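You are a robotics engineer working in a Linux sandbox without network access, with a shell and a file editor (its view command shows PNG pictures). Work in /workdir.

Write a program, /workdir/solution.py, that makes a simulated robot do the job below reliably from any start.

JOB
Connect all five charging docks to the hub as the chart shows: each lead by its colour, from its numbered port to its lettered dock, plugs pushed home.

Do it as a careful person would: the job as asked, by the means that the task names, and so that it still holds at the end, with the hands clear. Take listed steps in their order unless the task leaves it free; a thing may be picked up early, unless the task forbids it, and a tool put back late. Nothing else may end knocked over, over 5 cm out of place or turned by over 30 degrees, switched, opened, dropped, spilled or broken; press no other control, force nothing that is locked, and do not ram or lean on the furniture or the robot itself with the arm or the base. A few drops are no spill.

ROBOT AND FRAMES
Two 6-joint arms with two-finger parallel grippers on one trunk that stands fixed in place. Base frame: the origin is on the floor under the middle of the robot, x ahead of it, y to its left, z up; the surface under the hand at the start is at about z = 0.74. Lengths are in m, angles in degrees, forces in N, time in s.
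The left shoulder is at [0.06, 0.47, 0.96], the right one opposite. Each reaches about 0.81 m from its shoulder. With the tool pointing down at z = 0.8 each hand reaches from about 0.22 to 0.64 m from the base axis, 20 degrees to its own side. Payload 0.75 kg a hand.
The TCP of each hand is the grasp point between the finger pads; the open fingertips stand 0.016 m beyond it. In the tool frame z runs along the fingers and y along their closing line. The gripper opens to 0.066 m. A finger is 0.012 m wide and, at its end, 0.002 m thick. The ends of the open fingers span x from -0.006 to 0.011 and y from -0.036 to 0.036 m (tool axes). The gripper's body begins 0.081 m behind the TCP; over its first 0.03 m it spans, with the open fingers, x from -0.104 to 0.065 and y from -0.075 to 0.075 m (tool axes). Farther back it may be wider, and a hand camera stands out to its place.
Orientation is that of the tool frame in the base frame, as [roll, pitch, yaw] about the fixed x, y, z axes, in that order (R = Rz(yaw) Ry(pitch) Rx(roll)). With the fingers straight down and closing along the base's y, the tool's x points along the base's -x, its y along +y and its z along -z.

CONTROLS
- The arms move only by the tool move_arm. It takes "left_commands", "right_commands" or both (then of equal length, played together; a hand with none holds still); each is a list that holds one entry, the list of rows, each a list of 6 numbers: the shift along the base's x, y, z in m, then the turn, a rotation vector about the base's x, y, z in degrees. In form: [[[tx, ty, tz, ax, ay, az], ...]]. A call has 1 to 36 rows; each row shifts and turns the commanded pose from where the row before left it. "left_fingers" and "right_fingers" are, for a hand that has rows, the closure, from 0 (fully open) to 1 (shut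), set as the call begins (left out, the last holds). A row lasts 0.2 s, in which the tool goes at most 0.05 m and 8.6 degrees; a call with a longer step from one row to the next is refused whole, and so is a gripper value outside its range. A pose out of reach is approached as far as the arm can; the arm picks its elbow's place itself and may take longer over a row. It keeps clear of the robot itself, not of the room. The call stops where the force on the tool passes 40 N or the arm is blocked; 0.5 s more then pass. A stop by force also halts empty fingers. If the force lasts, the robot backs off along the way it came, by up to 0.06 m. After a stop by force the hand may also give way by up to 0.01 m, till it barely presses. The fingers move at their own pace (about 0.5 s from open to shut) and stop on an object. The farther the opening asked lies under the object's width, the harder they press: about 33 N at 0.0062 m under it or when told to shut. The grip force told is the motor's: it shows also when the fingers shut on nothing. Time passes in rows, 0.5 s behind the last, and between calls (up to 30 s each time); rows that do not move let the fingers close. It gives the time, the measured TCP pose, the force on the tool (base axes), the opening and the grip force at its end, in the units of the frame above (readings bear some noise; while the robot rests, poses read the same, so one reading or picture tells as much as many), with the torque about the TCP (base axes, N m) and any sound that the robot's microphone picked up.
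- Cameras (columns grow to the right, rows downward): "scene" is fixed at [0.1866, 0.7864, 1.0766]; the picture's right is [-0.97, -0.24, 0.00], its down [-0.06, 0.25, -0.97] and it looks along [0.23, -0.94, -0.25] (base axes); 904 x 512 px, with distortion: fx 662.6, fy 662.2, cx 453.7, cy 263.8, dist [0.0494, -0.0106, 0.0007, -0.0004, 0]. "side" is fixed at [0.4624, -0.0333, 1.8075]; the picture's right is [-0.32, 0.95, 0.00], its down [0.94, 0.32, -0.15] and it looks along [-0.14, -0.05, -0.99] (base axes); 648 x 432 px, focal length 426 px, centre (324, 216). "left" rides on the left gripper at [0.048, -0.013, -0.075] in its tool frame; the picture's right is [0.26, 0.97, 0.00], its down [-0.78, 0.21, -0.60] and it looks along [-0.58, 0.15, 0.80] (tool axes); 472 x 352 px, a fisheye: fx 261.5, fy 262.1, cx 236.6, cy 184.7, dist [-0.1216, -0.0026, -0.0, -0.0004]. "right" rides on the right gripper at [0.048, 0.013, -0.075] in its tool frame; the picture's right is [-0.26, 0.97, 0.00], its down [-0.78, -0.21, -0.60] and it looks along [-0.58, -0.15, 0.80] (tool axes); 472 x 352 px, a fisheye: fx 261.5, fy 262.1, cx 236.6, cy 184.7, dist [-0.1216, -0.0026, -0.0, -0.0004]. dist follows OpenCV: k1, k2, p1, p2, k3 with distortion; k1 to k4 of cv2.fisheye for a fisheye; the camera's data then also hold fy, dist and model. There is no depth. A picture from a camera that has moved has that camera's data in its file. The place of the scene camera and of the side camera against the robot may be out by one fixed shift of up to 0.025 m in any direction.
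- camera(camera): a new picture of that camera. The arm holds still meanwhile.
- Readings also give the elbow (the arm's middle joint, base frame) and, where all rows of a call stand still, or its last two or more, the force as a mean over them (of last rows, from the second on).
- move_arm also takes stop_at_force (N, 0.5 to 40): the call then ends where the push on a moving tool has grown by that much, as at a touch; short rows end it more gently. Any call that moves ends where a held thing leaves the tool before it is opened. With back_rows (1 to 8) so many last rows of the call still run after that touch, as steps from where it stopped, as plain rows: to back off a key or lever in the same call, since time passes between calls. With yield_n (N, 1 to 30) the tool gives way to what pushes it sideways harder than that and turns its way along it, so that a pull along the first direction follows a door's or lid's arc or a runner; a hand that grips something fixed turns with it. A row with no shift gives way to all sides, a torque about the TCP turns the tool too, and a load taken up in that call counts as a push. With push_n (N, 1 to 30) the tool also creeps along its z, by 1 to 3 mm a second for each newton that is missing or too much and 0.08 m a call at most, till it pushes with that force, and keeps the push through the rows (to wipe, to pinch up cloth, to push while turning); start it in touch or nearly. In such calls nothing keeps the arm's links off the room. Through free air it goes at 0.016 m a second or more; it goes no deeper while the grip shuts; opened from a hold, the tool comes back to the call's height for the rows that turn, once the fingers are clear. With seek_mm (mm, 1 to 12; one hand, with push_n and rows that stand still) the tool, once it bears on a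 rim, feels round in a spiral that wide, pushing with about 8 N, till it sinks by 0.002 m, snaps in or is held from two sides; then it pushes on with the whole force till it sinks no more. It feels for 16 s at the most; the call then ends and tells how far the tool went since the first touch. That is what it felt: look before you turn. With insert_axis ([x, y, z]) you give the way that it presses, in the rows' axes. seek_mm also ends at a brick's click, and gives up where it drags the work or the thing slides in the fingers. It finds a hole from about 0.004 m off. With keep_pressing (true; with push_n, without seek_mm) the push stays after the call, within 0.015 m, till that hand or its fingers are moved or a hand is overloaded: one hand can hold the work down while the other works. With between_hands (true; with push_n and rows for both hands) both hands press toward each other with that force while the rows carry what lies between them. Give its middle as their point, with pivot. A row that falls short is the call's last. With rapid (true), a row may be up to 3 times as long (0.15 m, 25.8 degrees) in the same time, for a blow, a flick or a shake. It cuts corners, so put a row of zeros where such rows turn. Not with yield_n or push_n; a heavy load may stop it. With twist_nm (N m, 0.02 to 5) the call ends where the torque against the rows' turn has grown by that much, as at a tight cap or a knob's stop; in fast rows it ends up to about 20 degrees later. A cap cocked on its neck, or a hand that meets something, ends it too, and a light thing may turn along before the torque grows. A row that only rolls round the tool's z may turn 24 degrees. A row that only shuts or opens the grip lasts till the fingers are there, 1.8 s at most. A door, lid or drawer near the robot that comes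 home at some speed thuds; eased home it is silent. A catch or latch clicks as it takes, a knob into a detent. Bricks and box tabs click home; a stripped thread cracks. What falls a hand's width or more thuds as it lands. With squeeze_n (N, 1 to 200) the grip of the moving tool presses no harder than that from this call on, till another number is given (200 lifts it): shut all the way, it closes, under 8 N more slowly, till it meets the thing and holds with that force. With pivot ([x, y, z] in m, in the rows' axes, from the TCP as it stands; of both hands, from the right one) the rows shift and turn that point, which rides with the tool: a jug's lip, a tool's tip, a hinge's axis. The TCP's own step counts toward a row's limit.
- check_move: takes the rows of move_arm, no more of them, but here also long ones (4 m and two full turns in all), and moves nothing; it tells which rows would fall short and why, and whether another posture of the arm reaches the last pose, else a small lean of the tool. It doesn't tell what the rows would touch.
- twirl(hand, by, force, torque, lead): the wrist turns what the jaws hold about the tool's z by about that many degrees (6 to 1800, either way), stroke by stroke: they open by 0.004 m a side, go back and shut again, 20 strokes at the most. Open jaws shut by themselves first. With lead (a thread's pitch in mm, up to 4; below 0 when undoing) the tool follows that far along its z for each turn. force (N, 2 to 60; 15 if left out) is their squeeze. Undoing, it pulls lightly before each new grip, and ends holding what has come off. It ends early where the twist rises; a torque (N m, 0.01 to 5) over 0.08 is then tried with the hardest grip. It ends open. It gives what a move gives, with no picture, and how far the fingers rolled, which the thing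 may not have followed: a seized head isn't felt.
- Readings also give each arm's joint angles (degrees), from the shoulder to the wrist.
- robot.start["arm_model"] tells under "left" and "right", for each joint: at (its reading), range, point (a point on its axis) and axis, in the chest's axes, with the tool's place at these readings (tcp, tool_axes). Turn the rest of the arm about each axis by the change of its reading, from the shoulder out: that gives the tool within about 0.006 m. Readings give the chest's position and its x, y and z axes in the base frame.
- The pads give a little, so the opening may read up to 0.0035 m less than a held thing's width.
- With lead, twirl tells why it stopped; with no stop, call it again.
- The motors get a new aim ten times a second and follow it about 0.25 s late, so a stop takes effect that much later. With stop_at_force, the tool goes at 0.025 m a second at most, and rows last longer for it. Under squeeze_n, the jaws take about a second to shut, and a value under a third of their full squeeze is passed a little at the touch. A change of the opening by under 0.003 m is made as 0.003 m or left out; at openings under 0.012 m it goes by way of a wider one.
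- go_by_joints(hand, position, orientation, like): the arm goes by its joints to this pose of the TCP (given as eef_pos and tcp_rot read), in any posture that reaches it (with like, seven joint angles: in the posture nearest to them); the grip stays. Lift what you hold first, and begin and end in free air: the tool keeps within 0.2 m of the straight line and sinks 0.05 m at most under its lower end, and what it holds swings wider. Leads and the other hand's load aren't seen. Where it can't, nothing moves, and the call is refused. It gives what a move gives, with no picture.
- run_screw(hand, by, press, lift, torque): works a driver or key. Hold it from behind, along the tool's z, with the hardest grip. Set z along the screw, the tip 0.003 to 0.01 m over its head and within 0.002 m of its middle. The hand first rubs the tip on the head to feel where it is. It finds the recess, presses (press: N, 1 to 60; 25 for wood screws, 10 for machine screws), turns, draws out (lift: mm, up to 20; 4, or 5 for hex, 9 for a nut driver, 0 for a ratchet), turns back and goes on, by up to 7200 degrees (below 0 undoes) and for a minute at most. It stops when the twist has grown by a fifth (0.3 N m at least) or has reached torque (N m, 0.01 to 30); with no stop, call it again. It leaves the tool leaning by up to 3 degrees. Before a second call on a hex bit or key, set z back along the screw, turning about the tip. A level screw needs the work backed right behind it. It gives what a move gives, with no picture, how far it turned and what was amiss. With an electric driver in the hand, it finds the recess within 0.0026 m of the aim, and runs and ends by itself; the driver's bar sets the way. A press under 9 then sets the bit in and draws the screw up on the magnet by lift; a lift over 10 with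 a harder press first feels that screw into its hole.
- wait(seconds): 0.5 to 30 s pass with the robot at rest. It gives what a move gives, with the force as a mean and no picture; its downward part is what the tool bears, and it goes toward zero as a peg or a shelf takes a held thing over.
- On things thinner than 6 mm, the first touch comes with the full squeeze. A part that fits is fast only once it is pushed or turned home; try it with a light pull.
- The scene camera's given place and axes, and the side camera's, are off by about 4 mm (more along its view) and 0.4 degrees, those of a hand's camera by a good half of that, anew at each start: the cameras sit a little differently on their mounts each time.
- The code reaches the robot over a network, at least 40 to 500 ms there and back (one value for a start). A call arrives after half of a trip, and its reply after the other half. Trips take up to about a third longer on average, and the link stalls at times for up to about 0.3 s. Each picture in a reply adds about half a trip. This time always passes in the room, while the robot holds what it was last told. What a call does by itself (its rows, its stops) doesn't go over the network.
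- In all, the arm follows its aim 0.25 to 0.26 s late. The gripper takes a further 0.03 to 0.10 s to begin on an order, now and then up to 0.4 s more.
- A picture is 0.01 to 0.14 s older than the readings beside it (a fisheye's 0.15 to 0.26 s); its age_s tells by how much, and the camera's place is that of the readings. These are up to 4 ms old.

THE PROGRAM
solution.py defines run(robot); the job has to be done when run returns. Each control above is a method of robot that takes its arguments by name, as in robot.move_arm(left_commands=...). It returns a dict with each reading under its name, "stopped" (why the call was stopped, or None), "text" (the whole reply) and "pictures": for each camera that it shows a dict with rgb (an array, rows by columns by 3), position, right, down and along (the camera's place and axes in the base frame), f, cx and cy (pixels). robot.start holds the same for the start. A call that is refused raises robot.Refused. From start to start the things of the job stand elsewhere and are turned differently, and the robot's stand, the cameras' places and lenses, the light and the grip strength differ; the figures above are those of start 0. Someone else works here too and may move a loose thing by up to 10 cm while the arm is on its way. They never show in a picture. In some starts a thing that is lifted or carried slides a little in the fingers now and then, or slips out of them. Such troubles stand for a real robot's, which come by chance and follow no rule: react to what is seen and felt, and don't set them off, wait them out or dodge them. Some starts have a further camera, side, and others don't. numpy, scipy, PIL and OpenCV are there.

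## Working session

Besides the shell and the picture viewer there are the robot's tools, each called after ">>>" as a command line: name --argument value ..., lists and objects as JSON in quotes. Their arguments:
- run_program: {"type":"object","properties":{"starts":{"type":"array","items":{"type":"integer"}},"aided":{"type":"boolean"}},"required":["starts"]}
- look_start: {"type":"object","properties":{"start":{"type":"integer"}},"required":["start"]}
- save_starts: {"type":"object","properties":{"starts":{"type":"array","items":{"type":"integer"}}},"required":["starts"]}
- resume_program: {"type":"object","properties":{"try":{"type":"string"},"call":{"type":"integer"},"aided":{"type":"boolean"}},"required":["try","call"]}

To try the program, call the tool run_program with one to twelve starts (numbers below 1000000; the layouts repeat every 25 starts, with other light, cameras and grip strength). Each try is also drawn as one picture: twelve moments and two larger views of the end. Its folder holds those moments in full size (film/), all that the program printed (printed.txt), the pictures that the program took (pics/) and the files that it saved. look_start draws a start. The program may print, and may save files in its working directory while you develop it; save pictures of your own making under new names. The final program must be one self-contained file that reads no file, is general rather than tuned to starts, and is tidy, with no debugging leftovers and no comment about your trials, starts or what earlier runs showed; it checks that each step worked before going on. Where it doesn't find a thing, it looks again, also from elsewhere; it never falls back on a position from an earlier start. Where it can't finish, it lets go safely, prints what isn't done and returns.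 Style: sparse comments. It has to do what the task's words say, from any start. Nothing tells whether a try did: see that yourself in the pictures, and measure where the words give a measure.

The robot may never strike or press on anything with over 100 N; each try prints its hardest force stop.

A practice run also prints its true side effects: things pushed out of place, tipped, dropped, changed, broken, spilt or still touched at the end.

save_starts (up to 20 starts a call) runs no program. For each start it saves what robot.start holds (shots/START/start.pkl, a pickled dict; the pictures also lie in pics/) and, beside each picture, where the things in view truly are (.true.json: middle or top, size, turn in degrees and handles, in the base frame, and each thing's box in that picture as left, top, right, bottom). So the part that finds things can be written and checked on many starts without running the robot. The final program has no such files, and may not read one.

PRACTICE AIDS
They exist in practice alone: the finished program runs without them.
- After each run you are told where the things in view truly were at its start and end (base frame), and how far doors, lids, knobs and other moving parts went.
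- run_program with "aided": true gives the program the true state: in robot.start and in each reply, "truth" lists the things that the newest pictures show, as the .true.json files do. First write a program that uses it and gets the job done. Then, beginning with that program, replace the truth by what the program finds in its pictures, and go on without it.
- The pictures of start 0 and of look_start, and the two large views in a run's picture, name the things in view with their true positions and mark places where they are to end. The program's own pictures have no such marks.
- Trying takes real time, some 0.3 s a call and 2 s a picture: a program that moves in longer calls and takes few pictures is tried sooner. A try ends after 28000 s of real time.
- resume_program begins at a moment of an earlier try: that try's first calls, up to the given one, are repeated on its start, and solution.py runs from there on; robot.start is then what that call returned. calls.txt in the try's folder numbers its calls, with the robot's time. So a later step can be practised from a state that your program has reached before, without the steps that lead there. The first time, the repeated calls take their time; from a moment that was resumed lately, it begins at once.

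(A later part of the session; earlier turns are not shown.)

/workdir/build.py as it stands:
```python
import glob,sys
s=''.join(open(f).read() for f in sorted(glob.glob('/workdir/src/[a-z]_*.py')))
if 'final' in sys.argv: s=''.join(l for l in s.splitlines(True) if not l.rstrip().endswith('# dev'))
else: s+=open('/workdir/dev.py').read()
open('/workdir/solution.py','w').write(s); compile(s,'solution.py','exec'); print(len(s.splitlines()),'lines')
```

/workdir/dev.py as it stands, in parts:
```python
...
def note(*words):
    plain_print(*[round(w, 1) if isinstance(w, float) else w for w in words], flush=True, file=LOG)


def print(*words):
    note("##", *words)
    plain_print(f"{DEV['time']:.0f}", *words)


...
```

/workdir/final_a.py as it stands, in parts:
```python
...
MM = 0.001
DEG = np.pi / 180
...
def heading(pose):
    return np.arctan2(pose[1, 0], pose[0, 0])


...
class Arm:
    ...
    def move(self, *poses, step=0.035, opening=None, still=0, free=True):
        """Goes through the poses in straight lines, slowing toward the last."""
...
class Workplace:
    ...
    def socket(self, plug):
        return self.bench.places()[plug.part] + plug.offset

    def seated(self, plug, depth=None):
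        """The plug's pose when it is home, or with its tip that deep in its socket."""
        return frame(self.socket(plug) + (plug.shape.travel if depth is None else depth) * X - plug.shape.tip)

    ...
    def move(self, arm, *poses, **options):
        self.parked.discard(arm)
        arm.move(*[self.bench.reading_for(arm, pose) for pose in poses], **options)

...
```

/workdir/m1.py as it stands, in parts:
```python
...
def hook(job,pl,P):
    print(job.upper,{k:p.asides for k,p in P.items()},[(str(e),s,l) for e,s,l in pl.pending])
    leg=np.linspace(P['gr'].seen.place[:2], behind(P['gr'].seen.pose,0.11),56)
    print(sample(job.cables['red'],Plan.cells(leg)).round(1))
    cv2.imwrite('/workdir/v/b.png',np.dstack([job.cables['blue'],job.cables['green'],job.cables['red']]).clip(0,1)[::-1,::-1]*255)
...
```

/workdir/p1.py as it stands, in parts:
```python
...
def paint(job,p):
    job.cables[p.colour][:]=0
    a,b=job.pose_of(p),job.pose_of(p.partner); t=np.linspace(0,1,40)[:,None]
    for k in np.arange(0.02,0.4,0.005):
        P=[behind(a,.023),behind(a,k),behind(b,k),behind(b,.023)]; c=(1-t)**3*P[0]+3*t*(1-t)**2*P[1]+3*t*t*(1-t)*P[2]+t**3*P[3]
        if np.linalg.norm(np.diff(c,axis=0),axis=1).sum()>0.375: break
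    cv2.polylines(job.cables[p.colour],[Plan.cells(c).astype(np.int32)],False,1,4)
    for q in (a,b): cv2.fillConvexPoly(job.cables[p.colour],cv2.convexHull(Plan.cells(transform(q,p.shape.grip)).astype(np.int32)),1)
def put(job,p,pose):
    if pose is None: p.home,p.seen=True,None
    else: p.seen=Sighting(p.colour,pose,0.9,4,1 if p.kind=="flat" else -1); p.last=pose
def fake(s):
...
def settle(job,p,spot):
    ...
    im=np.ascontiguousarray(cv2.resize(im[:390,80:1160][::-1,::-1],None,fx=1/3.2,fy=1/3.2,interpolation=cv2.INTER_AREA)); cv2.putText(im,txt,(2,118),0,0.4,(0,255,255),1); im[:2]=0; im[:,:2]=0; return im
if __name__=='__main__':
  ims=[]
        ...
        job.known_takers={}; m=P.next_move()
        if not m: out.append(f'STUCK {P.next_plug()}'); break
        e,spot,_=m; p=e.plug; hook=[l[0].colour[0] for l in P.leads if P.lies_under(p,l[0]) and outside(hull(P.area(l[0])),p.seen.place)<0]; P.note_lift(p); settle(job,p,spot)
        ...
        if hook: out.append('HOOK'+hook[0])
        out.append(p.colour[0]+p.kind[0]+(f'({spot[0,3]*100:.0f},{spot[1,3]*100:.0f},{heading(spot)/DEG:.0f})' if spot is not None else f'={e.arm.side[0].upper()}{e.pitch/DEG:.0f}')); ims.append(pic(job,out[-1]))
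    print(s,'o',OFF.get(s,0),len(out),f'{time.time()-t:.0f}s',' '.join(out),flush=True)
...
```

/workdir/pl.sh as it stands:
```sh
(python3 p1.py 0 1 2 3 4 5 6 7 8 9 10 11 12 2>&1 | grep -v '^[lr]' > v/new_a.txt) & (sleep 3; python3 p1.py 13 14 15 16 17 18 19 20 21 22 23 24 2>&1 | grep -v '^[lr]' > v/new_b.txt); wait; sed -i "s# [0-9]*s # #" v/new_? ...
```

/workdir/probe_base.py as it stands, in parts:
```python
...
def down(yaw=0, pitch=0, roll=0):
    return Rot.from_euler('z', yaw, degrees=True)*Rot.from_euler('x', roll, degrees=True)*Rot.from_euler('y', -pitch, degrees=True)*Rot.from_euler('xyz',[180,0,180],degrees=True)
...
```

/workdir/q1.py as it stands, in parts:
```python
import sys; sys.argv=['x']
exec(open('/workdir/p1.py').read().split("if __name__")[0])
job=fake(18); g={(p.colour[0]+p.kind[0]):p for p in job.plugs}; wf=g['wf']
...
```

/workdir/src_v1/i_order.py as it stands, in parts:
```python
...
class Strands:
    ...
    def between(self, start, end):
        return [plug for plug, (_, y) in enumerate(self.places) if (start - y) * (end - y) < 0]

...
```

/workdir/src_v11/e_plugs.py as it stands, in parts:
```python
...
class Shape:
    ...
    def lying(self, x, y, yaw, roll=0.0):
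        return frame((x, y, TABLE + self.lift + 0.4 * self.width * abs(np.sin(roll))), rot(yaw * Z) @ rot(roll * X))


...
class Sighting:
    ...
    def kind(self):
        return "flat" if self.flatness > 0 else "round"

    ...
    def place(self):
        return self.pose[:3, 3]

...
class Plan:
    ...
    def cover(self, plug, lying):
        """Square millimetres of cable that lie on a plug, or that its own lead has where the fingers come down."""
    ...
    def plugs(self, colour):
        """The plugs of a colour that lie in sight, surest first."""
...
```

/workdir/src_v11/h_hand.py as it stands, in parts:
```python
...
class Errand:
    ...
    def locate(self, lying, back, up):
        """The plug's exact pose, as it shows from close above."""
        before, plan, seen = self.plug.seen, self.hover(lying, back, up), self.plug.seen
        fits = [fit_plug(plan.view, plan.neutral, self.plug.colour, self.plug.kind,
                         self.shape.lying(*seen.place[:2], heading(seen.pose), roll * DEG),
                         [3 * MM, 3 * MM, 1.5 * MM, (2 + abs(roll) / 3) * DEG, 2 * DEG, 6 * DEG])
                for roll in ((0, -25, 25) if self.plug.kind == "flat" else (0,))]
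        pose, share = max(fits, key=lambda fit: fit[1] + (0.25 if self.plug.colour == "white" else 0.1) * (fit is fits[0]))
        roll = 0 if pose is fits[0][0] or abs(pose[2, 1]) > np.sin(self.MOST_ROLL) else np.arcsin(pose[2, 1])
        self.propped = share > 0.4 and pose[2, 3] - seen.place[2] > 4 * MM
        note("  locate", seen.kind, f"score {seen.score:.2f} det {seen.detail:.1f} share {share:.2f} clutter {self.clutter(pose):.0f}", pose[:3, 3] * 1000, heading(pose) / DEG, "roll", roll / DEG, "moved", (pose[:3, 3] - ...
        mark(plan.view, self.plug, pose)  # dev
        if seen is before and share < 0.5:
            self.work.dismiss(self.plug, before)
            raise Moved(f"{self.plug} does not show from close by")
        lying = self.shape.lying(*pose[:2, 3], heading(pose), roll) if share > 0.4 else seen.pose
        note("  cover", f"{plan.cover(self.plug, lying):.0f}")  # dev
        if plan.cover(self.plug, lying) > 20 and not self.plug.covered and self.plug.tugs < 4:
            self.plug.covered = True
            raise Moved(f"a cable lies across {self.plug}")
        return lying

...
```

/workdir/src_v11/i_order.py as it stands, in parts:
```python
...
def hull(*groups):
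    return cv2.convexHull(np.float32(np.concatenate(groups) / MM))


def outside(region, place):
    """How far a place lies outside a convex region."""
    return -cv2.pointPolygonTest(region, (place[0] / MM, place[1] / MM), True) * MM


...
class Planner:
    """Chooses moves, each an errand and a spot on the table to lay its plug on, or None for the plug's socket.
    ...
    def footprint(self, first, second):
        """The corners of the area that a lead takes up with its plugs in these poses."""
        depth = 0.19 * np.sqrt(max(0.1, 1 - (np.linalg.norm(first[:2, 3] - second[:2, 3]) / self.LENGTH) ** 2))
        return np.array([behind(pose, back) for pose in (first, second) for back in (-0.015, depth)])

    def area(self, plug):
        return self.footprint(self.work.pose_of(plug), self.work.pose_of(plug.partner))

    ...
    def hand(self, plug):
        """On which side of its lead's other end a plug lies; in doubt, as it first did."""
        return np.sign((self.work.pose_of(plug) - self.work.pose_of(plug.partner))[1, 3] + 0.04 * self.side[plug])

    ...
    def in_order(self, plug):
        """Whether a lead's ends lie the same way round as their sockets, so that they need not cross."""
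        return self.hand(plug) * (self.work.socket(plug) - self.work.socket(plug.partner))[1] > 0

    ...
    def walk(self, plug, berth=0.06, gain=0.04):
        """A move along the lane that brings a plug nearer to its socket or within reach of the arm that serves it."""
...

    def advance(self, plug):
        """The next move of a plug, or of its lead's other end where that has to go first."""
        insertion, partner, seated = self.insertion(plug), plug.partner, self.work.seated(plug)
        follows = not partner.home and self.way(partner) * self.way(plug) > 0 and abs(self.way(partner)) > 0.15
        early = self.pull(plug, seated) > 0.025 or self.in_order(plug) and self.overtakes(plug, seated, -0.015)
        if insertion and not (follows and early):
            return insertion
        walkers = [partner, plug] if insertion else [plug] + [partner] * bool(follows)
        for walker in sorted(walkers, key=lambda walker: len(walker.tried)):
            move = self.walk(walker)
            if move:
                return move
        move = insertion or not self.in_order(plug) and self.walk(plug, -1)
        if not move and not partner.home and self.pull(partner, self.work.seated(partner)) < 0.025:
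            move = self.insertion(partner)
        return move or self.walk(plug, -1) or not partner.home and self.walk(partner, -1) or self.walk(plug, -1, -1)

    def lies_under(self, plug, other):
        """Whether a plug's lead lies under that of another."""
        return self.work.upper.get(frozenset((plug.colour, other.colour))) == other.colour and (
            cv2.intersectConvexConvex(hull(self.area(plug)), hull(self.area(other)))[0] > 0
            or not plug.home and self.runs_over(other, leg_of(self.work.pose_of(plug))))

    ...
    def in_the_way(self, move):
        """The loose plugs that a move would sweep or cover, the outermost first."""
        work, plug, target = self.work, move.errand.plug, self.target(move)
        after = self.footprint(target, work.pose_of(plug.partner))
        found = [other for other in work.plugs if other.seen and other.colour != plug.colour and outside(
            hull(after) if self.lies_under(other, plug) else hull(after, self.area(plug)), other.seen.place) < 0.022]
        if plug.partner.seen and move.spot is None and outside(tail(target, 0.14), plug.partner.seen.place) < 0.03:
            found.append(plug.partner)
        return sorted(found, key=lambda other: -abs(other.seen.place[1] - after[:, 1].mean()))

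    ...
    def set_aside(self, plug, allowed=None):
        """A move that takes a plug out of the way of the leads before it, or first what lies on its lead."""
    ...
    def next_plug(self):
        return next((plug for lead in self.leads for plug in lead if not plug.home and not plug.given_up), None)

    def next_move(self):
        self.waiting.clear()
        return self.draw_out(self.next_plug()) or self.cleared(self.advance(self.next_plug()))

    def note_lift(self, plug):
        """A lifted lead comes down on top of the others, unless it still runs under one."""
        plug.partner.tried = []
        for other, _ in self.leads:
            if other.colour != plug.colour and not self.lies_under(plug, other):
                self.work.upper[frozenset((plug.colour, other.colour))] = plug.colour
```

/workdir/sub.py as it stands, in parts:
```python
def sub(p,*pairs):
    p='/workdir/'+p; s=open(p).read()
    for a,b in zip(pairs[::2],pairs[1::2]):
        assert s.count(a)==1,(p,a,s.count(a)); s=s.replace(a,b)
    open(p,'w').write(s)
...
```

```bash
cd /workdir && grep -n "def cover" -A16 src/e_plugs.py; grep -n "covered" src/*.py; grep -n "LIMIT" dev.py; cp v/new_a.txt v/old_a.txt; cp v/new_b.txt v/old_b.txt; cp -r src src_v12; python3 build.py; head -8 lib.py; time bash pl.sh; cat v/new_a.txt v/new_b.txt > v/base.txt; cut -c1-330 v/base.txt
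```

```text
112:    def cover(self, plug, lying):
113-        """Square millimetres of cable that lie on a plug, or that its own lead has where the fingers come down."""
114-        cells = np.mgrid[-28:15, -19:20, :1].reshape(3, -1).T * MM
115-        beside, alongside = np.abs(cells[:, 1]) - plug.shape.width / 2, cells[:, 0] > -13.5 * MM
116-        layers = {colour: self.at(layer, transform(lying, cells)) for colour, layer in self.colours.items()}
117-        own = layers.pop(plug.colour)[alongside & (beside > 5 * MM)].sum()
118-        # A glint on the plug does not run on past it, as a cable does.
119-        return own + sum(layer[alongside & (beside < -2.5 * MM)].sum() for layer in layers.values()
120-                         if layer[~alongside | (beside > 2 * MM)].sum() > 20)
121-
122-    def crossings(self, first, second):
123-        """Where two leads cross, each place with a value: above 0 if the first runs unbroken, below 0 if the second."""
124-        layers = [blur(self.colours[colour], 1.5) for colour in (first, second)]
125-        cells = np.argwhere(np.min([cv2.dilate(layer, np.ones((15, 15))) for layer in layers], axis=0) > 0.3)[:, ::-1]
126-        if not len(cells):
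127-            return []
128-        angles, found = np.arange(0, 180, 7.5) * DEG, []
src/g_place.py:11:        self.home = self.doubted = self.covered = self.handled = False
src/h_hand.py:97:        if plan.cover(self.plug, lying) > 20 and not self.plug.covered and self.plug.tugs < 4:
src/h_hand.py:98:            self.plug.covered = True
src/i_order.py:266:            place, covered = spot[:2, 3], hull(self.footprint(spot, work.pose_of(plug.partner)))
src/i_order.py:272:                            if outside(covered, other.seen.place) < 0.015)
src/j_job.py:27:            if plug.covered or not direct:
src/j_job.py:69:            plug.last, plug.covered = plug.shape.lying(*(end + reach * way), np.arctan2(way[1], way[0])), True
src/j_job.py:120:                other.covered = False
src/j_job.py:130:            elif plug.covered:
6:LIMIT = 1800
23:    return DEV["time"] > LIMIT
2375 lines
import pickle,time,sys,glob,re
for f in sorted(glob.glob(__import__('os').environ.get('SRC','/workdir/src')+'/[a-z]_*.py')): exec(compile(open(f).read(),f,'exec'))
np.set_printoptions(precision=1,suppress=True,linewidth=200)
def note(*a): pass
def keep(*a): pass
def mark(*a): pass
class Rb: pass
OFF={0:-.05,1:-.05,16:-.05,23:-.05,9:-.1,10:.05,20:.05,12:.1,18:.1}
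0 o -0.05 21 rr(40,6,0) yf=L28 wf(28,-20,23) yr=R22 wf=R15 bf(30,-38,19) wr=R15 rf(32,-2,-8) rf=R34 gr(44,24,0) rr=L22 bf(32,-14,42) br(32,-20,0) bf=R15 br(32,-12,-70) br=L28 gr(32,-2,-47) gf(32,4,0) gr(32,-25,-27) gf=R22 gr=R22
1 o -0.05 21 rr(44,9,0) yf=L34 wf(44,-27,0) yr=R22 wf=R22 bf(44,-44,0) wr=R15 rf(32,-2,-23) rf=R34 gr(30,20,-49) rr=L22 gr(32,-4,-50) gf(32,2,0) gr(32,-28,-30) gf=R22 gr=R22 bf(32,-17,57) br(32,-24,0) bf=R15 br(32,-12,-70) br=L28
2 o 0 17 rr(36,11,-37) yf=L34 yr=R22 wf=R22 bf(40,-40,27) wr=R22 rf=L28 gr(30,23,-23) rr=L22 gr(32,0,-44) gf=L40 gr=R8 bf(32,-15,61) br(32,-21,0) bf=R22 br(32,-7,-70) br=L22
3 o 0 21 wf=R22 bf(36,-41,40) wr=R22 rf(40,17,0) rf(40,22,0) rr(44,16,0) yf=L22 yr(32,-17,-70) yr=R22 rf=L28 rr=L22 bf(32,-8,57) br(32,-14,0) bf=R22 br=L34 gf(32,35,43) gr(32,1,-39) gf(32,7,0) gr(32,-22,-27) gf=R34 gr=R22
4 o 0 19 rr(32,9,-43) yf=L22 wf(36,-22,29) yr=R22 wf=R15 bf(32,-36,0) wr=R22 rf=L28 gf(44,29,0) gr(28,14,-56) rr=L22 gf(32,20,0) gr(32,-8,-25) gf=L40 gr=R22 bf(32,-7,46) br(32,-13,0) bf=R22 br=L28
5 o 0 21 rr(32,9,-21) yf=L22 wf(30,-21,54) yr=R22 wf=R8 br(30,-33,-4) wr(32,-17,-70) bf(30,-25,0) wr=R22 rf=L28 gr(44,29,-11) rr=L22 bf(32,-4,24) bf=R22 br(32,-7,-70) br=L22 gr(32,9,-70) gf(32,21,0) gr(32,-8,-27) gf=L40 gr=R22
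6 o 0 22 wr(40,-22,0) wf(28,-22,55) yf(32,7,38) yf(36,0,9) rr(44,10,0) yf=L22 yr=R22 wf=R8 bf(32,-39,39) wr=R22 rf=L28 gr(40,29,-0) rr=L22 bf(32,-7,53) br(32,-13,0) bf=R22 br=L34 gr(32,7,-51) gf(32,13,0) gr(32,-10,-12) gf=L40 gr=R22
7 o 0 20 rf(44,21,0) rr(44,15,0) yf=L22 wr(44,-22,0) wf(30,-16,39) yr=R22 wf=R15 bf(44,-39,0) wr=R22 rf=L28 gf(44,29,0) gr(30,25,-44) rr=L22 gr(32,-1,-59) gf=L40 gr=R8 bf(32,-8,54) br(32,-14,0) bf=R22 br=L34
8 o 0 22 rf(40,11,0) wf(36,-22,7) yr=R22 yf(44,-10,4) rr(28,1,-23) yf(32,6,70) yf=L22 wf=R22 bf(32,-38,56) wr=R22 rf=L28 gr(44,29,-6) rr=L22 bf(32,-12,63) br(32,-18,0) bf=R22 br=L46 gr(32,7,-64) gf(32,13,0) gr(32,-10,-12) gf=L40 gr=R22
9 o -0.1 24 rf(40,0,0) wf(30,-28,35) yr=R22 yf(44,-21,7) wf(30,-30,42) rr(30,-5,-26) yf=R28 wf=R8 bf(32,-46,46) wr=R15 gf(44,29,16) gr(44,21,0) rf=R22 rr=L22 gr(32,-2,-60) gf(32,4,0) gr(32,-25,-27) gf=R22 gr=R22 bf(32,-22,53) br(32,-28,0) bf=R8 br(32,-14,-70) br=L34
10 o 0.05 19 rr(44,16,0) yf=L22 wf(32,-14,15) yr=R22 wf=R28 bf(44,-34,5) wr=R22 rf=L22 gr(44,34,0) rr=L22 gr(32,2,-47) gf=L22 gr(32,-21,-70) gr=R22 bf(30,-10,70) br(32,-16,0) bf(32,1,0) bf=L34 br=L40
11 o 0 23 rr(44,11,0) yf=L22 wf(30,-16,68) yr=R22 wf=R15 br(32,-35,0) wr(32,-16,-70) bf(30,-25,0) wr=R22 gf(44,43,13) gr(44,36,0) rf=L28 rr=L22 br(32,-31,0) bf(32,-4,22) bf=R22 br(32,-7,-70) br=L22 gr(32,12,-60) gf(32,18,0) gr(32,-9,-22) gf=L40 gr=R22
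12 o 0.1 19 wf=L34 bf(36,-29,0) wr=R22 rr(30,20,-22) yf=L22 yr(32,-7,-70) yr=R22 rf=L22 gr(40,40,-2) rr=L8 gr(32,18,-56) gf(32,24,0) gr(32,-5,-27) gf=L22 gr=R22 bf(32,-1,54) br(32,-7,0) bf=L22 br=L22
13 o 0 21 wf(36,-23,28) yf(32,6,50) rr(30,12,-55) yf=L22 yr=R22 wf=R15 bf(40,-40,0) wr=R22 gf(40,37,25) rf=L22 gr(28,20,-41) rr=L22 gf(32,26,0) gr(32,-3,-27) gf=L40 gr=R15 bf(32,-17,52) br(32,-23,0) bf=R34 br(32,-7,-70) br=L22
14 o 0 22 rr(30,8,-15) yf=L28 wf(40,-22,0) yr=R22 wf=R22 wr(32,-13,-70) bf(32,-31,0) wr=R22 gf(44,40,0) gr(44,33,0) rf=L28 rr(32,-1,-70) rr=L22 gr(32,10,-59) gf(32,16,0) gr(32,-13,-27) gf=L40 gr=R22 bf(32,-5,49) br(32,-11,0) bf=R22 br=L22
15 o 0 19 rr(40,10,0) yf=L22 wf(32,-22,39) yr=R22 wf=R8 bf(44,-40,0) wr=R22 gf(44,31,16) rf=L28 gr(30,23,-35) rr=L22 gr(32,-1,-60) gf=L40 gr=R8 bf(32,-15,46) br(32,-21,0) bf=R22 br(32,-7,-70) br=L22
16 o -0.05 22 yf(32,3,44) rr(40,6,-34) yf=L34 wf(36,-27,0) yr=R22 wf=R22 bf(40,-45,0) wr=R15 rf(32,-2,-8) rf=R34 rr=L22 bf(32,-22,52) br(32,-28,0) bf=R8 br(32,-12,-70) br=L28 gr(32,5,-70) gf(32,12,0) gr(30,-11,-18) gf(32,-5,0) gf=R22 gr=R22
17 o 0 20 wf=R22 bf(32,-36,0) wr=R22 yr(32,-16,-68) yf(44,1,0) rr(40,11,0) yf=L22 yr=R22 rf=L28 gr(44,29,0) rr=L22 gr(32,1,-53) gf(32,7,0) gr(32,-23,-30) gf=R34 gr=R22 bf(32,-11,45) br(32,-17,0) bf=R22 br=L40
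18 o 0.1 23 rf(36,21,41) rr(30,20,-33) yf=L22 yr=R34 wf(32,3,52) wr(32,-5,0) wf=L28 br(32,-23,-1) bf(28,-20,3) wr=R22 rf=L22 gf(44,40,0) gr(28,29,-52) rr=L15 gf(32,35,0) gr(30,3,-41) gf=L22 gr(32,-15,-70) gr=R22 bf(32,6,27) br(32,-0,0) bf=L22 br=L22
19 o 0 19 rr(44,11,0) yf=L22 bf(30,-33,-22) wf(40,-21,24) yr=R22 wf=R15 br(32,-39,0) wr=R22 rf=L28 rr=L22 bf(32,-9,30) br(32,-15,0) bf=R22 br=L40 gr(32,1,-55) gf(32,7,0) gr(32,-23,-30) gf=R34 gr=R22
20 o 0.05 19 rr(44,17,0) yf=L22 yr=R22 bf(28,-26,32) wf=R28 br(40,-34,0) wr=R22 rf=L22 gr(36,35,-11) rr=L22 bf(32,-4,48) br(32,-10,0) bf=R40 br=L22 gr(32,10,-48) gf(32,16,0) gr(32,-13,-27) gf=L22 gr=R22
21 o 0 20 yf(32,8,47) rr(40,12,-31) yf=L22 wf(40,-22,17) yr=R22 wf=R15 bf(32,-36,38) wr=R22 rf=L28 rr=L22 bf(32,-8,60) br(32,-14,0) bf=R22 br=L34 gf(32,34,38) gr(32,1,-39) gf(32,7,0) gr(32,-23,-30) gf=R34 gr=R22
22 o 0 21 rr(36,11,-3) yf=L22 wf(36,-22,15) yr=R22 wf=R15 bf(32,-35,6) wr=R22 gf(36,41,0) rf=L22 gr(40,34,0) rr=L22 gr(32,13,-33) gf(32,19,0) gr(32,-10,-27) gf=L40 gr=R22 bf(32,-15,38) br(32,-21,0) bf=R22 br(32,-7,-70) br=L22
23 o -0.05 22 yf(32,2,33) rr(40,5,-18) yf=L34 yr=R22 br(40,-45,0) bf(28,-44,50) wf=R15 wr=R15 rf(32,-2,-11) rf=R34 rr=L22 bf(32,-15,48) br(32,-21,0) bf=R15 br(32,-12,-70) br=L28 gr(32,6,-61) gf(32,12,0) gr(30,-11,-18) gf(32,-5,0) gf=R22 gr=R22
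24 o 0 22 gr(44,29,0) rr(32,10,-33) yf=L28 wf(30,-16,26) yr=R22 bf(44,-40,0) wf=R15 br(32,-35,34) wr=R22 gr(44,35,0) gf(44,29,0) rf=L28 rr=L22 br(32,-9,60) bf(32,-16,0) br(32,14,30) bf=R22 br=L22 gf(32,7,-55) gr(32,13,0) gf=L40 gr=R34
real	2m32.556s
user	4m52.971s
sys	0m0.458s
```

```bash
cd /workdir && python3 - <<'E'
from sub import *
sub('src/i_order.py',
"""        move = insertion or not self.in_order(plug) and self.walk(plug, -1)
        if not move and not partner.home and self.pull""",
"""        move = insertion or not self.in_order(plug) and self.walk(plug, -1) or self.escort(plug)
        if not move and not partner.home and self.pull""",
"""    def advance(self, plug):
""","""    def escort(self, plug):
        \"\"\"A move that brings a lead's loose other end along, so that its cable no longer holds the plug askew.\"\"\"
        side, goal, partner = self.hand(plug), self.work.socket(plug)[1], plug.partner
        if partner.seen and side * (goal - partner.seen.place[1]) > 0.14:
            return self.set_aside(partner, lambda y: side * (goal - y) < 0.1)

    def advance(self, plug):
""",
"""        found = [other for other in work.plugs if other.seen and other.colour != plug.colour and outside(
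            hull(after) if self.lies_under(other, plug) else hull(after, self.area(plug)), other.seen.place) < 0.022]
""","""        final, found = hull(self.footprint(work.seated(plug), work.seated(plug.partner))), []
        for other in work.plugs:
            if not other.seen or other.colour == plug.colour:
                continue
            if not self.lies_under(other, plug):
                bulge = 0.025 * (move.spot is None and outside(final, other.seen.place) < 0.022)
                found += [other] * (outside(hull(after, self.area(plug)), other.seen.place) < 0.022 + bulge)
            elif move.spot is None or plug.partner.home:
                found += [other] * (outside(hull(after), other.seen.place) < 0.022)
""",
"""            if other.colour != plug.colour and not self.lies_under(plug, other):""",
"""            if other.colour != plug.colour and not any(self.lies_under(end, other) for end in (plug, plug.partner)):""")
sub('src/e_plugs.py',
"""        \"\"\"Square millimetres of cable that lie on a plug, or that its own lead has where the fingers come down.\"\"\"""",
"""        \"\"\"By colour, the square millimetres of cable that lie on a plug, or that its own lead has beside it.\"\"\"""",
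"""        return own + sum(layer[alongside & (beside < -2.5 * MM)].sum() for layer in layers.values()
                         if layer[~alongside | (beside > 2 * MM)].sum() > 20)
""","""        return {plug.colour: own} | {colour: layer[alongside & (beside < -2.5 * MM)].sum() for colour, layer in layers.items()
                                     if layer[~alongside | (beside > 2 * MM)].sum() > 20}
""")
sub('src/h_hand.py',
"""        note("  cover", f"{plan.cover(self.plug, lying):.0f}")  # dev
        if plan.cover(self.plug, lying) > 20 and not self.plug.covered and self.plug.tugs < 4:
            self.plug.covered = True
""","""        cover = plan.cover(self.plug, lying)
        note("  cover", f"{sum(cover.values()):.0f}")  # dev
        if sum(cover.values()) > 20 and not self.plug.covered and self.plug.tugs < 4:
            self.plug.covered, top = True, max(cover, key=cover.get)
            if top != self.plug.colour:
                self.work.upper[frozenset((top, self.plug.colour))] = top
""")
E
sed -i 's/^LIMIT = 1800/LIMIT = 1250/' dev.py; grep -n "upper" src/*.py | cut -c1-150
cat > q2.py <<'E'
import sys; A=sys.argv[1:]; sys.argv=['x']
exec(open('/workdir/p1.py').read().split("if __name__")[0])
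def play(job,tag,n=30):
    P=Planner(job); out=[]; P.leads=sorted(P.leads,key=lambda l:'ywrgb'.index(l[0].colour[0])); P.side={p:1 if p.kind=='flat' else -1 for p in job.plugs}
    while P.next_plug() and len(out)<n:
        job.known_takers={}; m=P.next_move()
        if not m: out.append(f'STUCK {P.next_plug()}'); break
        e,spot,_=m; p=e.plug; hook=[l[0].colour[0] for l in P.leads if P.lies_under(p,l[0]) and outside(hull(P.area(l[0])),p.seen.place)<0]; P.note_lift(p); settle(job,p,spot)
        if spot is not None: p.tried.append(spot[1,3])
        if hook: out.append('HOOK'+hook[0])
        out.append(p.colour[0]+p.kind[0]+(f'({spot[0,3]*100:.0f},{spot[1,3]*100:.0f},{heading(spot)/DEG:.0f})' if spot is not None else f'={e.arm.side[0].upper()}{e.pitch/DEG:.0f}'))
    print(tag,len(out),' '.join(out),flush=True)
def state(s,**k):
    job=fake(s); g={(p.colour[0]+p.kind[0]):p for p in job.plugs}
    for n,v in k.items(): put(job,g[n],None if v is None else g[n].shape.lying(v[0]/1e3,v[1]/1e3,v[2]*DEG))
    for p in job.plugs[::2]: paint(job,p)
    return job,g
base=dict(rf=(363,214,43),rr=(303,204,-32),yf=None,yr=None)
S={'a':dict(wf=(449,-148,11)),'b':dict(wf=(450,-148,-12)),'c':dict(wf=(393,-146,-24)),'d':dict(wf=(321,13,64),wr=(436,-304,-8),bf=(283,-335,0),br=(363,-365,0)),
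   'e':dict(wf=(321,13,64)),'f':dict(wf=(470,-98,-4),yr=(323,-45,-72)),'g':dict(wf=None,wr=None,bf=(283,-226,0),br=(323,-266,0),rf=(358,219,-32)),'h':dict(wf=(449,-137,-8))}
for k in A:
    job,g=state(18,**{**base,**S[k]}); play(job,k,11)
E
(python3 q2.py a b c d > v/q_a.txt 2>&1 &  python3 q2.py e f g h; wait; cat v/q_a.txt)
```

```text
src/h_hand.py:101:                self.work.upper[frozenset((top, self.plug.colour))] = top
src/i_order.py:170:        return self.work.upper.get(frozenset((plug.colour, other.colour))) == other.colour and (
src/i_order.py:321:                self.work.upper[frozenset((plug.colour, other.colour))] = plug.colour
src/j_job.py:8:        self.upper, self.known_inserters, self.known_takers = {}, {}, {}
src/j_job.py:100:            self.upper[frozenset((first[0].colour, second[0].colour))] = under[0].colour
e 11 wf(32,3,52) wr(32,-5,0) wf=L28 br(32,-22,-1) bf(28,-19,3) wr=R22 gr(44,40,0) rf=L22 gf(30,36,-44) rr=L22 gf(32,10,-59)
f 11 yr=R22 wf(32,3,52) br(32,-26,-10) wr(32,-5,0) wf=L28 bf(30,-20,0) wr=R22 gr(44,40,0) rf=L22 gf(30,36,-44) rr=L22
g 11 gr(44,40,0) rf=L15 gf(30,36,-44) rr=L22 gf(32,10,-59) gr(32,16,0) gf=L22 gr(32,-16,-70) gr=R22 bf(32,3,28) br(32,-3,0)
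h 11 wf(32,3,52) br(32,-26,-10) wr(32,-5,0) wf=L28 bf(30,-20,0) wr=R22 gr(44,40,0) rf=L22 gf(30,36,-44) rr=L22 gf(32,10,-59)
a 11 wf(32,3,52) wr(32,-5,0) wf=L28 br(32,-22,-1) bf(28,-19,3) wr=R22 gr(44,40,0) rf=L22 gf(30,36,-44) rr=L22 gf(32,10,-59)
b 11 wf(32,3,52) br(32,-26,-10) wr(32,-5,0) wf=L28 bf(30,-20,0) wr=R22 gr(44,40,0) rf=L22 gf(30,36,-44) rr=L22 gf(32,11,-57)
c 11 wf(32,3,52) wr(32,-5,0) wf=L28 br(32,-22,-1) bf(28,-19,3) wr=R22 gr(44,40,0) rf=L22 gf(30,36,-44) rr=L22 gf(32,10,-59)
d 11 wr(32,-7,0) wf=L28 wr=R22 gr(44,40,0) rf=L22 gf(30,36,-44) rr=L22 gf(32,10,-59) gr(32,16,0) gf=L22 gr(32,-16,-70)
```

```bash
cd /workdir && python3 - <<'E'
from sub import *
between('src/i_order.py',"        final, found = hull(self.footprint(work.seated(plug)","        if plug.partner.seen and move.spot is None and outside(tail",
"""        swept, final = hull(after, self.area(plug)), hull(self.footprint(work.seated(plug), work.seated(plug.partner)))

        def hinders(other):
            if self.lies_under(other, plug):
                return (move.spot is None or plug.partner.home) and outside(hull(after), other.seen.place) < 0.022
            # The slack bulges out once a plug is in, so what has to give way later does so now.
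            if move.spot is None and outside(final, other.seen.place) < 0.022:
                return any(outside(swept, end.seen.place) < 0.045 for end in (other, other.partner) if end.seen)
            return outside(swept, other.seen.place) < 0.022

        found = [other for other in work.plugs if other.seen and other.colour != plug.colour and hinders(other)]
""")
E
cat > df.py <<'E'
import re,sys
def rd(fs): return {l.split()[0]:l.split()[4:] for f in fs for l in open(f) if l[0].isdigit()}
a,b=rd([sys.argv[1]]),rd(['v/new_a.txt','v/new_b.txt'])
st=lambda m:[re.sub(r'\(.*','',x).replace('=L','=').replace('=R','=').rstrip('0123456789') for x in m]
for k in a:
    if st(a[k])!=st(b.get(k,[])): print(k,'old',len(a[k]),' '.join(a[k])[:210],'\n   new',len(b.get(k,[])),' '.join(b.get(k,[]))[:210])
E
bash pl.sh; python3 df.py v/base.txt; grep -v "^[0-9]" v/new_?.txt | head
```

```text
1 old 21 rr(44,9,0) yf=L34 wf(44,-27,0) yr=R22 wf=R22 bf(44,-44,0) wr=R15 rf(32,-2,-23) rf=R34 gr(30,20,-49) rr=L22 gr(32,-4,-50) gf(32,2,0) gr(32,-28,-30) gf=R22 gr=R22 bf(32,-17,57) br(32,-24,0) bf=R15 br(32,-12,-70)  
   new 21 rr(44,9,0) yf=L34 wf(44,-27,0) yr=R22 wf=R22 bf(44,-44,0) wr=R15 rf(32,-2,-23) gr(30,22,-57) rf=R34 rr=L22 gr(32,-4,-50) gf(32,2,0) gr(32,-28,-30) gf=R22 gr=R22 bf(32,-17,57) br(32,-24,0) bf=R15 br(32,-12,-70) 
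2 old 17 rr(36,11,-37) yf=L34 yr=R22 wf=R22 bf(40,-40,27) wr=R22 rf=L28 gr(30,23,-23) rr=L22 gr(32,0,-44) gf=L40 gr=R8 bf(32,-15,61) br(32,-21,0) bf=R22 br(32,-7,-70) br=L22 
   new 17 rr(36,11,-37) yf=L34 yr=R22 bf(40,-40,27) wf=R22 wr=R22 rf=L28 gr(30,23,-23) rr=L22 gr(32,0,-44) gf=L40 gr=R8 bf(32,-15,61) br(32,-21,0) bf=R22 br(32,-7,-70) br=L22
18 old 23 rf(36,21,41) rr(30,20,-33) yf=L22 yr=R34 wf(32,3,52) wr(32,-5,0) wf=L28 br(32,-23,-1) bf(28,-20,3) wr=R22 rf=L22 gf(44,40,0) gr(28,29,-52) rr=L15 gf(32,35,0) gr(30,3,-41) gf=L22 gr(32,-15,-70) gr=R22 bf(32,6,27 
   new 22 rf(36,21,41) rr(30,20,-33) yf=L22 yr=R34 wf(32,3,52) wr(32,-5,0) wf=L28 br(32,-23,-1) bf(28,-20,3) wr=R22 gf(44,40,0) gr(30,39,-55) rf=L22 rr=L22 gr(32,10,-59) gf=L15 gr(32,-15,-70) gr=R22 bf(32,6,27) br(32,-0,
21 old 20 yf(32,8,47) rr(40,12,-31) yf=L22 wf(40,-22,17) yr=R22 wf=R15 bf(32,-36,38) wr=R22 rf=L28 rr=L22 bf(32,-8,60) br(32,-14,0) bf=R22 br=L34 gf(32,34,38) gr(32,1,-39) gf(32,7,0) gr(32,-23,-30) gf=R34 gr=R22 
   new 18 yf(32,8,47) rr(40,12,-31) yf=L22 wf(40,-22,17) yr=R22 bf(32,-38,47) wf=R15 wr=R22 rf=L28 rr=L22 bf(32,-8,60) br(32,-14,0) bf=R22 br=L34 gf(32,34,38) gr(32,-1,-39) gf=L40 gr=R8
22 old 21 rr(36,11,-3) yf=L22 wf(36,-22,15) yr=R22 wf=R15 bf(32,-35,6) wr=R22 gf(36,41,0) rf=L22 gr(40,34,0) rr=L22 gr(32,13,-33) gf(32,19,0) gr(32,-10,-27) gf=L40 gr=R22 bf(32,-15,38) br(32,-21,0) bf=R22 br(32,-7,-70) b 
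   new 21 rr(36,11,-3) yf=L22 wf(36,-22,15) yr=R22 wf=R15 bf(32,-35,6) wr=R22 gf(36,41,0) gr(40,34,0) rf=L22 rr=L22 gr(32,10,-41) gf(32,16,0) gr(32,-13,-27) gf=L40 gr=R22 bf(32,-15,38) br(32,-21,0) bf=R22 br(32,-7,-70) b
24 old 22 gr(44,29,0) rr(32,10,-33) yf=L28 wf(30,-16,26) yr=R22 bf(44,-40,0) wf=R15 br(32,-35,34) wr=R22 gr(44,35,0) gf(44,29,0) rf=L28 rr=L22 br(32,-9,60) bf(32,-16,0) br(32,14,30) bf=R22 br=L22 gf(32,7,-55) gr(32,13,0) 
   new 21 gr(44,29,0) rr(32,10,-33) yf=L28 wf(30,-16,26) yr=R22 br(44,-40,0) bf(32,-38,46) wf=R15 wr=R22 gr(44,35,0) gf(44,29,0) rf=L28 rr=L22 bf(32,-8,60) br(32,-14,0) bf=R22 br=L34 gf(32,7,-55) gr(32,13,0) gf=L40 gr=R3
```

```bash
cd /workdir && python3 build.py && python3 - <<'E'
import re
s=open('/workdir/dev.py').read(); print([l for l in s.splitlines() if 'cover' in l])
E
```

```text
2393 lines
[]
```

>>> run_program --starts '[318,343,274,271,272,276]'

```text
start 318: the program ran to its end; ended at 818 s after 585 calls; force stops 0; side effects: none; picture: runs/043_start318/film.png
truly, at the start (base frame, m): red lead middle [0.362, 0.081, 0.743]; red flat plug middle [0.472, 0.134, 0.745], turned -87.0 degrees; red round plug middle [0.485, 0.044, 0.746], turned -89.0 degrees; blue lead middle [0.273, -0.13, 0.742]; blue flat plug middle [0.395, -0.104, 0.745], turned -99.0 degrees; blue round plug middle [0.382, -0.193, 0.746], turned -99.0 degrees; yellow lead middle [0.362, 0.056, 0.742]; yellow flat plug middle [0.485, 0.09, 0.745], turned -94.0 degrees; yellow round plug middle [0.471, 0.001, 0.746], turned -94.0 degrees; green lead middle [0.342, 0.321, 0.742]; green flat plug middle [0.466, 0.305, 0.745], turned -118.0 degrees; green round plug middle [0.424, 0.225, 0.746], turned -118.0 degrees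; white lead middle [0.349, -0.131, 0.743]; white flat plug middle [0.466, -0.097, 0.745], turned -92.0 degrees; white round plug middle [0.464, -0.187, 0.746], turned -92.0 degrees; docked battery middle [0.572, 0.26, 0.805], turned -90.0 degrees
truly, at the end (base frame, m): red lead middle [0.436, 0.269, 0.765]; red flat plug middle [0.51, 0.131, 0.774], turned -90.0 degrees; red round plug middle [0.51, 0.35, 0.774], turned -90.0 degrees; blue lead middle [0.403, 0.162, 0.76]; blue flat plug middle [0.511, 0.059, 0.774], turned 90.0 degrees; blue round plug middle [0.511, 0.26, 0.774], turned 89.0 degrees; yellow lead middle [0.41, 0.046, 0.754]; yellow flat plug middle [0.51, 0.167, 0.774], turned -90.0 degrees; yellow round plug middle [0.511, -0.075, 0.774], turned -89.0 degrees; green lead middle [0.413, -0.035, 0.757]; green flat plug middle [0.511, 0.095, 0.774], turned -90.0 degrees; green round plug middle [0.511, -0.165, 0.774], turned -90.0 degrees; white lead middle [0.418, -0.114, 0.755]; white flat plug middle [0.51, 0.023, 0.774], turned -90.0 degrees; white round plug middle [0.51, -0.255, 0.773], turned -89.0 degrees; docked battery middle [0.572, 0.35, 0.805], turned -90.0 degrees
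476 the red lead's round plug is not where it was
673 the blue lead's flat plug is not where it was
685       !! right hand out of reach, approached as far as the arm can: row 9 (row 9: joint 6 at its end (1 is at the shoulder); short by 0.004 m and 4.0 degrees)
688 the right arm was stopped: out of reach
818 calls 585 time 818.2 cpu 87.128308065

start 343: the program ran to its end; ended at 920 s after 651 calls; force stops 0; side effects: none; picture: runs/043_start343/film.png
truly, at the start (base frame, m): red lead middle [0.362, 0.081, 0.743]; red flat plug middle [0.472, 0.134, 0.745], turned -87.0 degrees; red round plug middle [0.485, 0.044, 0.746], turned -89.0 degrees; blue lead middle [0.273, -0.13, 0.742]; blue flat plug middle [0.395, -0.104, 0.745], turned -99.0 degrees; blue round plug middle [0.382, -0.193, 0.746], turned -99.0 degrees; yellow lead middle [0.362, 0.056, 0.742]; yellow flat plug middle [0.485, 0.09, 0.745], turned -94.0 degrees; yellow round plug middle [0.471, 0.001, 0.746], turned -94.0 degrees; green lead middle [0.342, 0.321, 0.742]; green flat plug middle [0.466, 0.305, 0.745], turned -118.0 degrees; green round plug middle [0.424, 0.225, 0.746], turned -118.0 degrees; white lead middle [0.349, -0.131, 0.743]; white flat plug middle [0.466, -0.097, 0.745], turned -92.0 degrees; white round plug middle [0.464, -0.187, 0.746], turned -92.0 degrees; docked battery middle [0.572, 0.26, 0.805], turned -90.0 degrees
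truly, at the end (base frame, m): red lead middle [0.437, 0.269, 0.763]; red flat plug middle [0.51, 0.131, 0.774], turned -90.0 degrees; red round plug middle [0.511, 0.35, 0.774], turned -90.0 degrees; blue lead middle [0.403, 0.161, 0.759]; blue flat plug middle [0.51, 0.059, 0.774], turned 90.0 degrees; blue round plug middle [0.511, 0.26, 0.774], turned 90.0 degrees; yellow lead middle [0.41, 0.046, 0.754]; yellow flat plug middle [0.51, 0.167, 0.774], turned -90.0 degrees; yellow round plug middle [0.511, -0.075, 0.773], turned -90.0 degrees; green lead middle [0.413, -0.035, 0.757]; green flat plug middle [0.51, 0.095, 0.774], turned -90.0 degrees; green round plug middle [0.511, -0.165, 0.774], turned -90.0 degrees; white lead middle [0.418, -0.115, 0.755]; white flat plug middle [0.51, 0.023, 0.774], turned -89.0 degrees; white round plug middle [0.51, -0.255, 0.773], turned -90.0 degrees; docked battery middle [0.572, 0.35, 0.805], turned -90.0 degrees
248 the yellow lead's round plug does not go into its socket
539 the red lead's round plug does not show from close by
750 the blue lead's flat plug is not where it was
762       !! right hand out of reach, approached as far as the arm can: row 9 (row 9: joint 6 at its end (1 is at the shoulder); short by 0.011 m and 5.0 degrees)
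765 the right arm was stopped: out of reach
920 calls 651 time 919.7 cpu 94.999965372

start 274: the program ran to its end; ended at 686 s after 529 calls; force stops 0; side effects: none; picture: runs/043_start274/film.png
truly, at the start (base frame, m): red lead middle [0.278, 0.112, 0.742]; red flat plug middle [0.402, 0.122, 0.745], turned -107.0 degrees; red round plug middle [0.377, 0.035, 0.746], turned -107.0 degrees; blue lead middle [0.336, -0.232, 0.743]; blue flat plug middle [0.462, -0.211, 0.745], turned -99.0 degrees; blue round plug middle [0.438, -0.299, 0.746], turned -96.0 degrees; yellow lead middle [0.321, -0.044, 0.742]; yellow flat plug middle [0.444, -0.027, 0.745], turned -103.0 degrees; yellow round plug middle [0.424, -0.115, 0.746], turned -103.0 degrees; green lead middle [0.331, 0.157, 0.744]; green flat plug middle [0.413, 0.227, 0.745], turned -54.0 degrees; green round plug middle [0.466, 0.154, 0.746], turned -54.0 degrees; white lead middle [0.296, -0.233, 0.743]; white flat plug middle [0.393, -0.155, 0.745], turned -77.0 degrees; white round plug middle [0.426, -0.253, 0.746], turned -80.0 degrees; docked battery middle [0.572, -0.175, 0.805], turned -90.0 degrees
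truly, at the end (base frame, m): red lead middle [0.437, 0.17, 0.764]; red flat plug middle [0.51, 0.031, 0.774], turned -90.0 degrees; red round plug middle [0.511, 0.25, 0.774], turned -90.0 degrees; blue lead middle [0.428, 0.081, 0.766]; blue flat plug middle [0.51, -0.041, 0.774], turned -90.0 degrees; blue round plug middle [0.511, 0.16, 0.773], turned -90.0 degrees; yellow lead middle [0.41, -0.054, 0.753]; yellow flat plug middle [0.51, 0.067, 0.774], turned -89.0 degrees; yellow round plug middle [0.511, -0.175, 0.774], turned -90.0 degrees; green lead middle [0.417, -0.122, 0.759]; green flat plug middle [0.51, -0.005, 0.774], turned -90.0 degrees; green round plug middle [0.511, -0.265, 0.774], turned -90.0 degrees; white lead middle [0.418, -0.216, 0.756]; white flat plug middle [0.51, -0.077, 0.774], turned -90.0 degrees; white round plug middle [0.51, -0.355, 0.774], turned -90.0 degrees; docked battery middle [0.572, -0.355, 0.805], turned -90.0 degrees
551 the green lead's round plug does not show from close by
686 calls 529 time 685.5 cpu 78.930315533

start 271: the program ran to its end; ended at 1385 s after 846 calls; force stops 0; side effects: none; picture: runs/043_start271/film.png
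truly, at the start (base frame, m): red lead middle [0.351, 0.084, 0.742]; red flat plug middle [0.465, 0.135, 0.745], turned -87.0 degrees; red round plug middle [0.47, 0.045, 0.746], turned -87.0 degrees; blue lead middle [0.315, -0.372, 0.742]; blue flat plug middle [0.422, -0.307, 0.745], turned -80.0 degrees; blue round plug middle [0.438, -0.396, 0.746], turned -80.0 degrees; yellow lead middle [0.323, -0.114, 0.742]; yellow flat plug middle [0.424, -0.04, 0.745], turned -75.0 degrees; yellow round plug middle [0.448, -0.126, 0.746], turned -75.0 degrees; green lead middle [0.379, 0.369, 0.742]; green flat plug middle [0.504, 0.356, 0.745], turned -117.0 degrees; green round plug middle [0.463, 0.275, 0.746], turned -117.0 degrees; white lead middle [0.344, -0.252, 0.742]; white flat plug middle [0.442, -0.173, 0.745], turned -72.0 degrees; white round plug middle [0.47, -0.259, 0.746], turned -72.0 degrees; docked battery middle [0.572, 0.16, 0.805], turned -90.0 degrees
truly, at the end (base frame, m): red lead middle [0.339, 0.102, 0.742]; red flat plug middle [0.465, 0.135, 0.745], turned -88.0 degrees; red round plug middle [0.428, 0.126, 0.746], turned -84.0 degrees; blue lead middle [0.312, -0.491, 0.742]; blue flat plug middle [0.314, -0.389, 0.745], turned -38.0 degrees; blue round plug middle [0.43, -0.399, 0.746], turned -46.0 degrees; yellow lead middle [0.41, -0.054, 0.755]; yellow flat plug middle [0.511, 0.067, 0.774], turned -90.0 degrees; yellow round plug middle [0.511, -0.175, 0.774], turned -90.0 degrees; green lead middle [0.379, 0.369, 0.742]; green flat plug middle [0.504, 0.356, 0.745], turned -117.0 degrees; green round plug middle [0.463, 0.275, 0.746], turned -117.0 degrees; white lead middle [0.417, -0.215, 0.756]; white flat plug middle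 [0.51, -0.077, 0.774], turned -90.0 degrees; white round plug middle [0.51, -0.355, 0.773], turned -91.0 degrees; docked battery middle [0.572, -0.355, 0.805], turned -90.0 degrees
253 a cable lies across the white lead's round plug
309 the white lead's round plug has come out
456 the white lead's round plug is not where it was
612 the white lead's round plug cannot be taken up
806 the white lead's round plug is not where it was
954 the white lead's round plug does not show from close by
1138 the white lead's round plug cannot be taken up
1381 the white lead's round plug cannot be taken up
1385 not done: the red lead's flat plug is not home
1385 not done: the red lead's round plug is not home
1385 not done: the yellow lead's flat plug is not home
1385 not done: the yellow lead's round plug is not home
1385 not done: the green lead's flat plug is not home
1385 not done: the green lead's round plug is not home
1385 not done: the blue lead's flat plug is not home
1385 not done: the blue lead's round plug is not home
1385 not done: the white lead's flat plug is not home
1385 not done: the white lead's round plug is not home
1385 calls 846 time 1385.3 cpu 185.146778622

start 272: the program ran to its end; ended at 607 s after 507 calls; force stops 0; side effects: none; picture: runs/043_start272/film.png
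truly, at the start (base frame, m): red lead middle [0.278, 0.182, 0.745]; red flat plug middle [0.409, 0.152, 0.745], turned -117.0 degrees; red round plug middle [0.34, 0.081, 0.746], turned -124.0 degrees; blue lead middle [0.266, -0.436, 0.742]; blue flat plug middle [0.344, -0.339, 0.745], turned -60.0 degrees; blue round plug middle [0.389, -0.417, 0.746], turned -60.0 degrees; yellow lead middle [0.286, -0.041, 0.742]; yellow flat plug middle [0.409, -0.016, 0.745], turned -100.0 degrees; yellow round plug middle [0.394, -0.105, 0.746], turned -100.0 degrees; green lead middle [0.274, 0.208, 0.742]; green flat plug middle [0.346, 0.309, 0.745], turned -55.0 degrees; green round plug middle [0.398, 0.235, 0.746], turned -58.0 degrees; white lead middle [0.306, -0.272, 0.742]; white flat plug middle [0.393, -0.182, 0.745], turned -65.0 degrees; white round plug middle [0.431, -0.264, 0.746], turned -65.0 degrees; docked battery middle [0.572, -0.265, 0.805], turned -90.0 degrees
truly, at the end (base frame, m): red lead middle [0.432, 0.143, 0.76]; red flat plug middle [0.51, 0.031, 0.775], turned -91.0 degrees; red round plug middle [0.511, 0.25, 0.774], turned -90.0 degrees; blue lead middle [0.426, 0.079, 0.768]; blue flat plug middle [0.51, -0.041, 0.774], turned -90.0 degrees; blue round plug middle [0.511, 0.16, 0.774], turned -89.0 degrees; yellow lead middle [0.41, -0.055, 0.754]; yellow flat plug middle [0.511, 0.067, 0.774], turned -90.0 degrees; yellow round plug middle [0.511, -0.175, 0.774], turned -90.0 degrees; green lead middle [0.413, -0.135, 0.756]; green flat plug middle [0.51, -0.005, 0.774], turned -90.0 degrees; green round plug middle [0.511, -0.265, 0.773], turned -90.0 degrees; white lead middle [0.418, -0.216, 0.755]; white flat plug middle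 [0.51, -0.078, 0.774], turned -90.0 degrees; white round plug middle [0.51, -0.355, 0.773], turned -89.0 degrees; docked battery middle [0.572, -0.355, 0.805], turned -90.0 degrees
296 the red lead's round plug is not where it was
607 calls 507 time 606.7 cpu 71.712094583

start 276: the program ran to its end; ended at 655 s after 519 calls; force stops 0; side effects: none; picture: runs/043_start276/film.png
truly, at the start (base frame, m): red lead middle [0.353, 0.126, 0.743]; red flat plug middle [0.474, 0.134, 0.745], turned -111.0 degrees; red round plug middle [0.454, 0.045, 0.746], turned -108.0 degrees; blue lead middle [0.326, -0.411, 0.742]; blue flat plug middle [0.451, -0.407, 0.745], turned -109.0 degrees; blue round plug middle [0.422, -0.492, 0.746], turned -109.0 degrees; yellow lead middle [0.345, 0.016, 0.742]; yellow flat plug middle [0.47, -0.004, 0.745], turned -122.0 degrees; yellow round plug middle [0.422, -0.08, 0.746], turned -122.0 degrees; green lead middle [0.311, 0.236, 0.742]; green flat plug middle [0.435, 0.222, 0.745], turned -118.0 degrees; green round plug middle [0.391, 0.136, 0.746], turned -118.0 degrees; white lead middle [0.276, -0.253, 0.742]; white flat plug middle [0.395, -0.214, 0.745], turned -93.0 degrees; white round plug middle [0.391, -0.304, 0.746], turned -93.0 degrees; docked battery middle [0.572, -0.225, 0.805], turned -90.0 degrees
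truly, at the end (base frame, m): red lead middle [0.432, 0.09, 0.758]; red flat plug middle [0.51, -0.019, 0.774], turned -91.0 degrees; red round plug middle [0.511, 0.2, 0.773], turned -91.0 degrees; blue lead middle [0.427, 0.028, 0.767]; blue flat plug middle [0.51, -0.091, 0.774], turned -90.0 degrees; blue round plug middle [0.511, 0.11, 0.774], turned -89.0 degrees; yellow lead middle [0.41, -0.105, 0.754]; yellow flat plug middle [0.51, 0.017, 0.774], turned -89.0 degrees; yellow round plug middle [0.511, -0.225, 0.774], turned -90.0 degrees; green lead middle [0.413, -0.185, 0.757]; green flat plug middle [0.51, -0.055, 0.774], turned -90.0 degrees; green round plug middle [0.511, -0.315, 0.774], turned -90.0 degrees; white lead middle [0.418, -0.266, 0.757]; white flat plug middle [0.51, -0.127, 0.774], turned -90.0 degrees; white round plug middle [0.51, -0.405, 0.775], turned -89.0 degrees; docked battery middle [0.572, -0.405, 0.805], turned -90.0 degrees
466 the green lead's round plug is not where it was
655 calls 519 time 654.8 cpu 76.899119267
```

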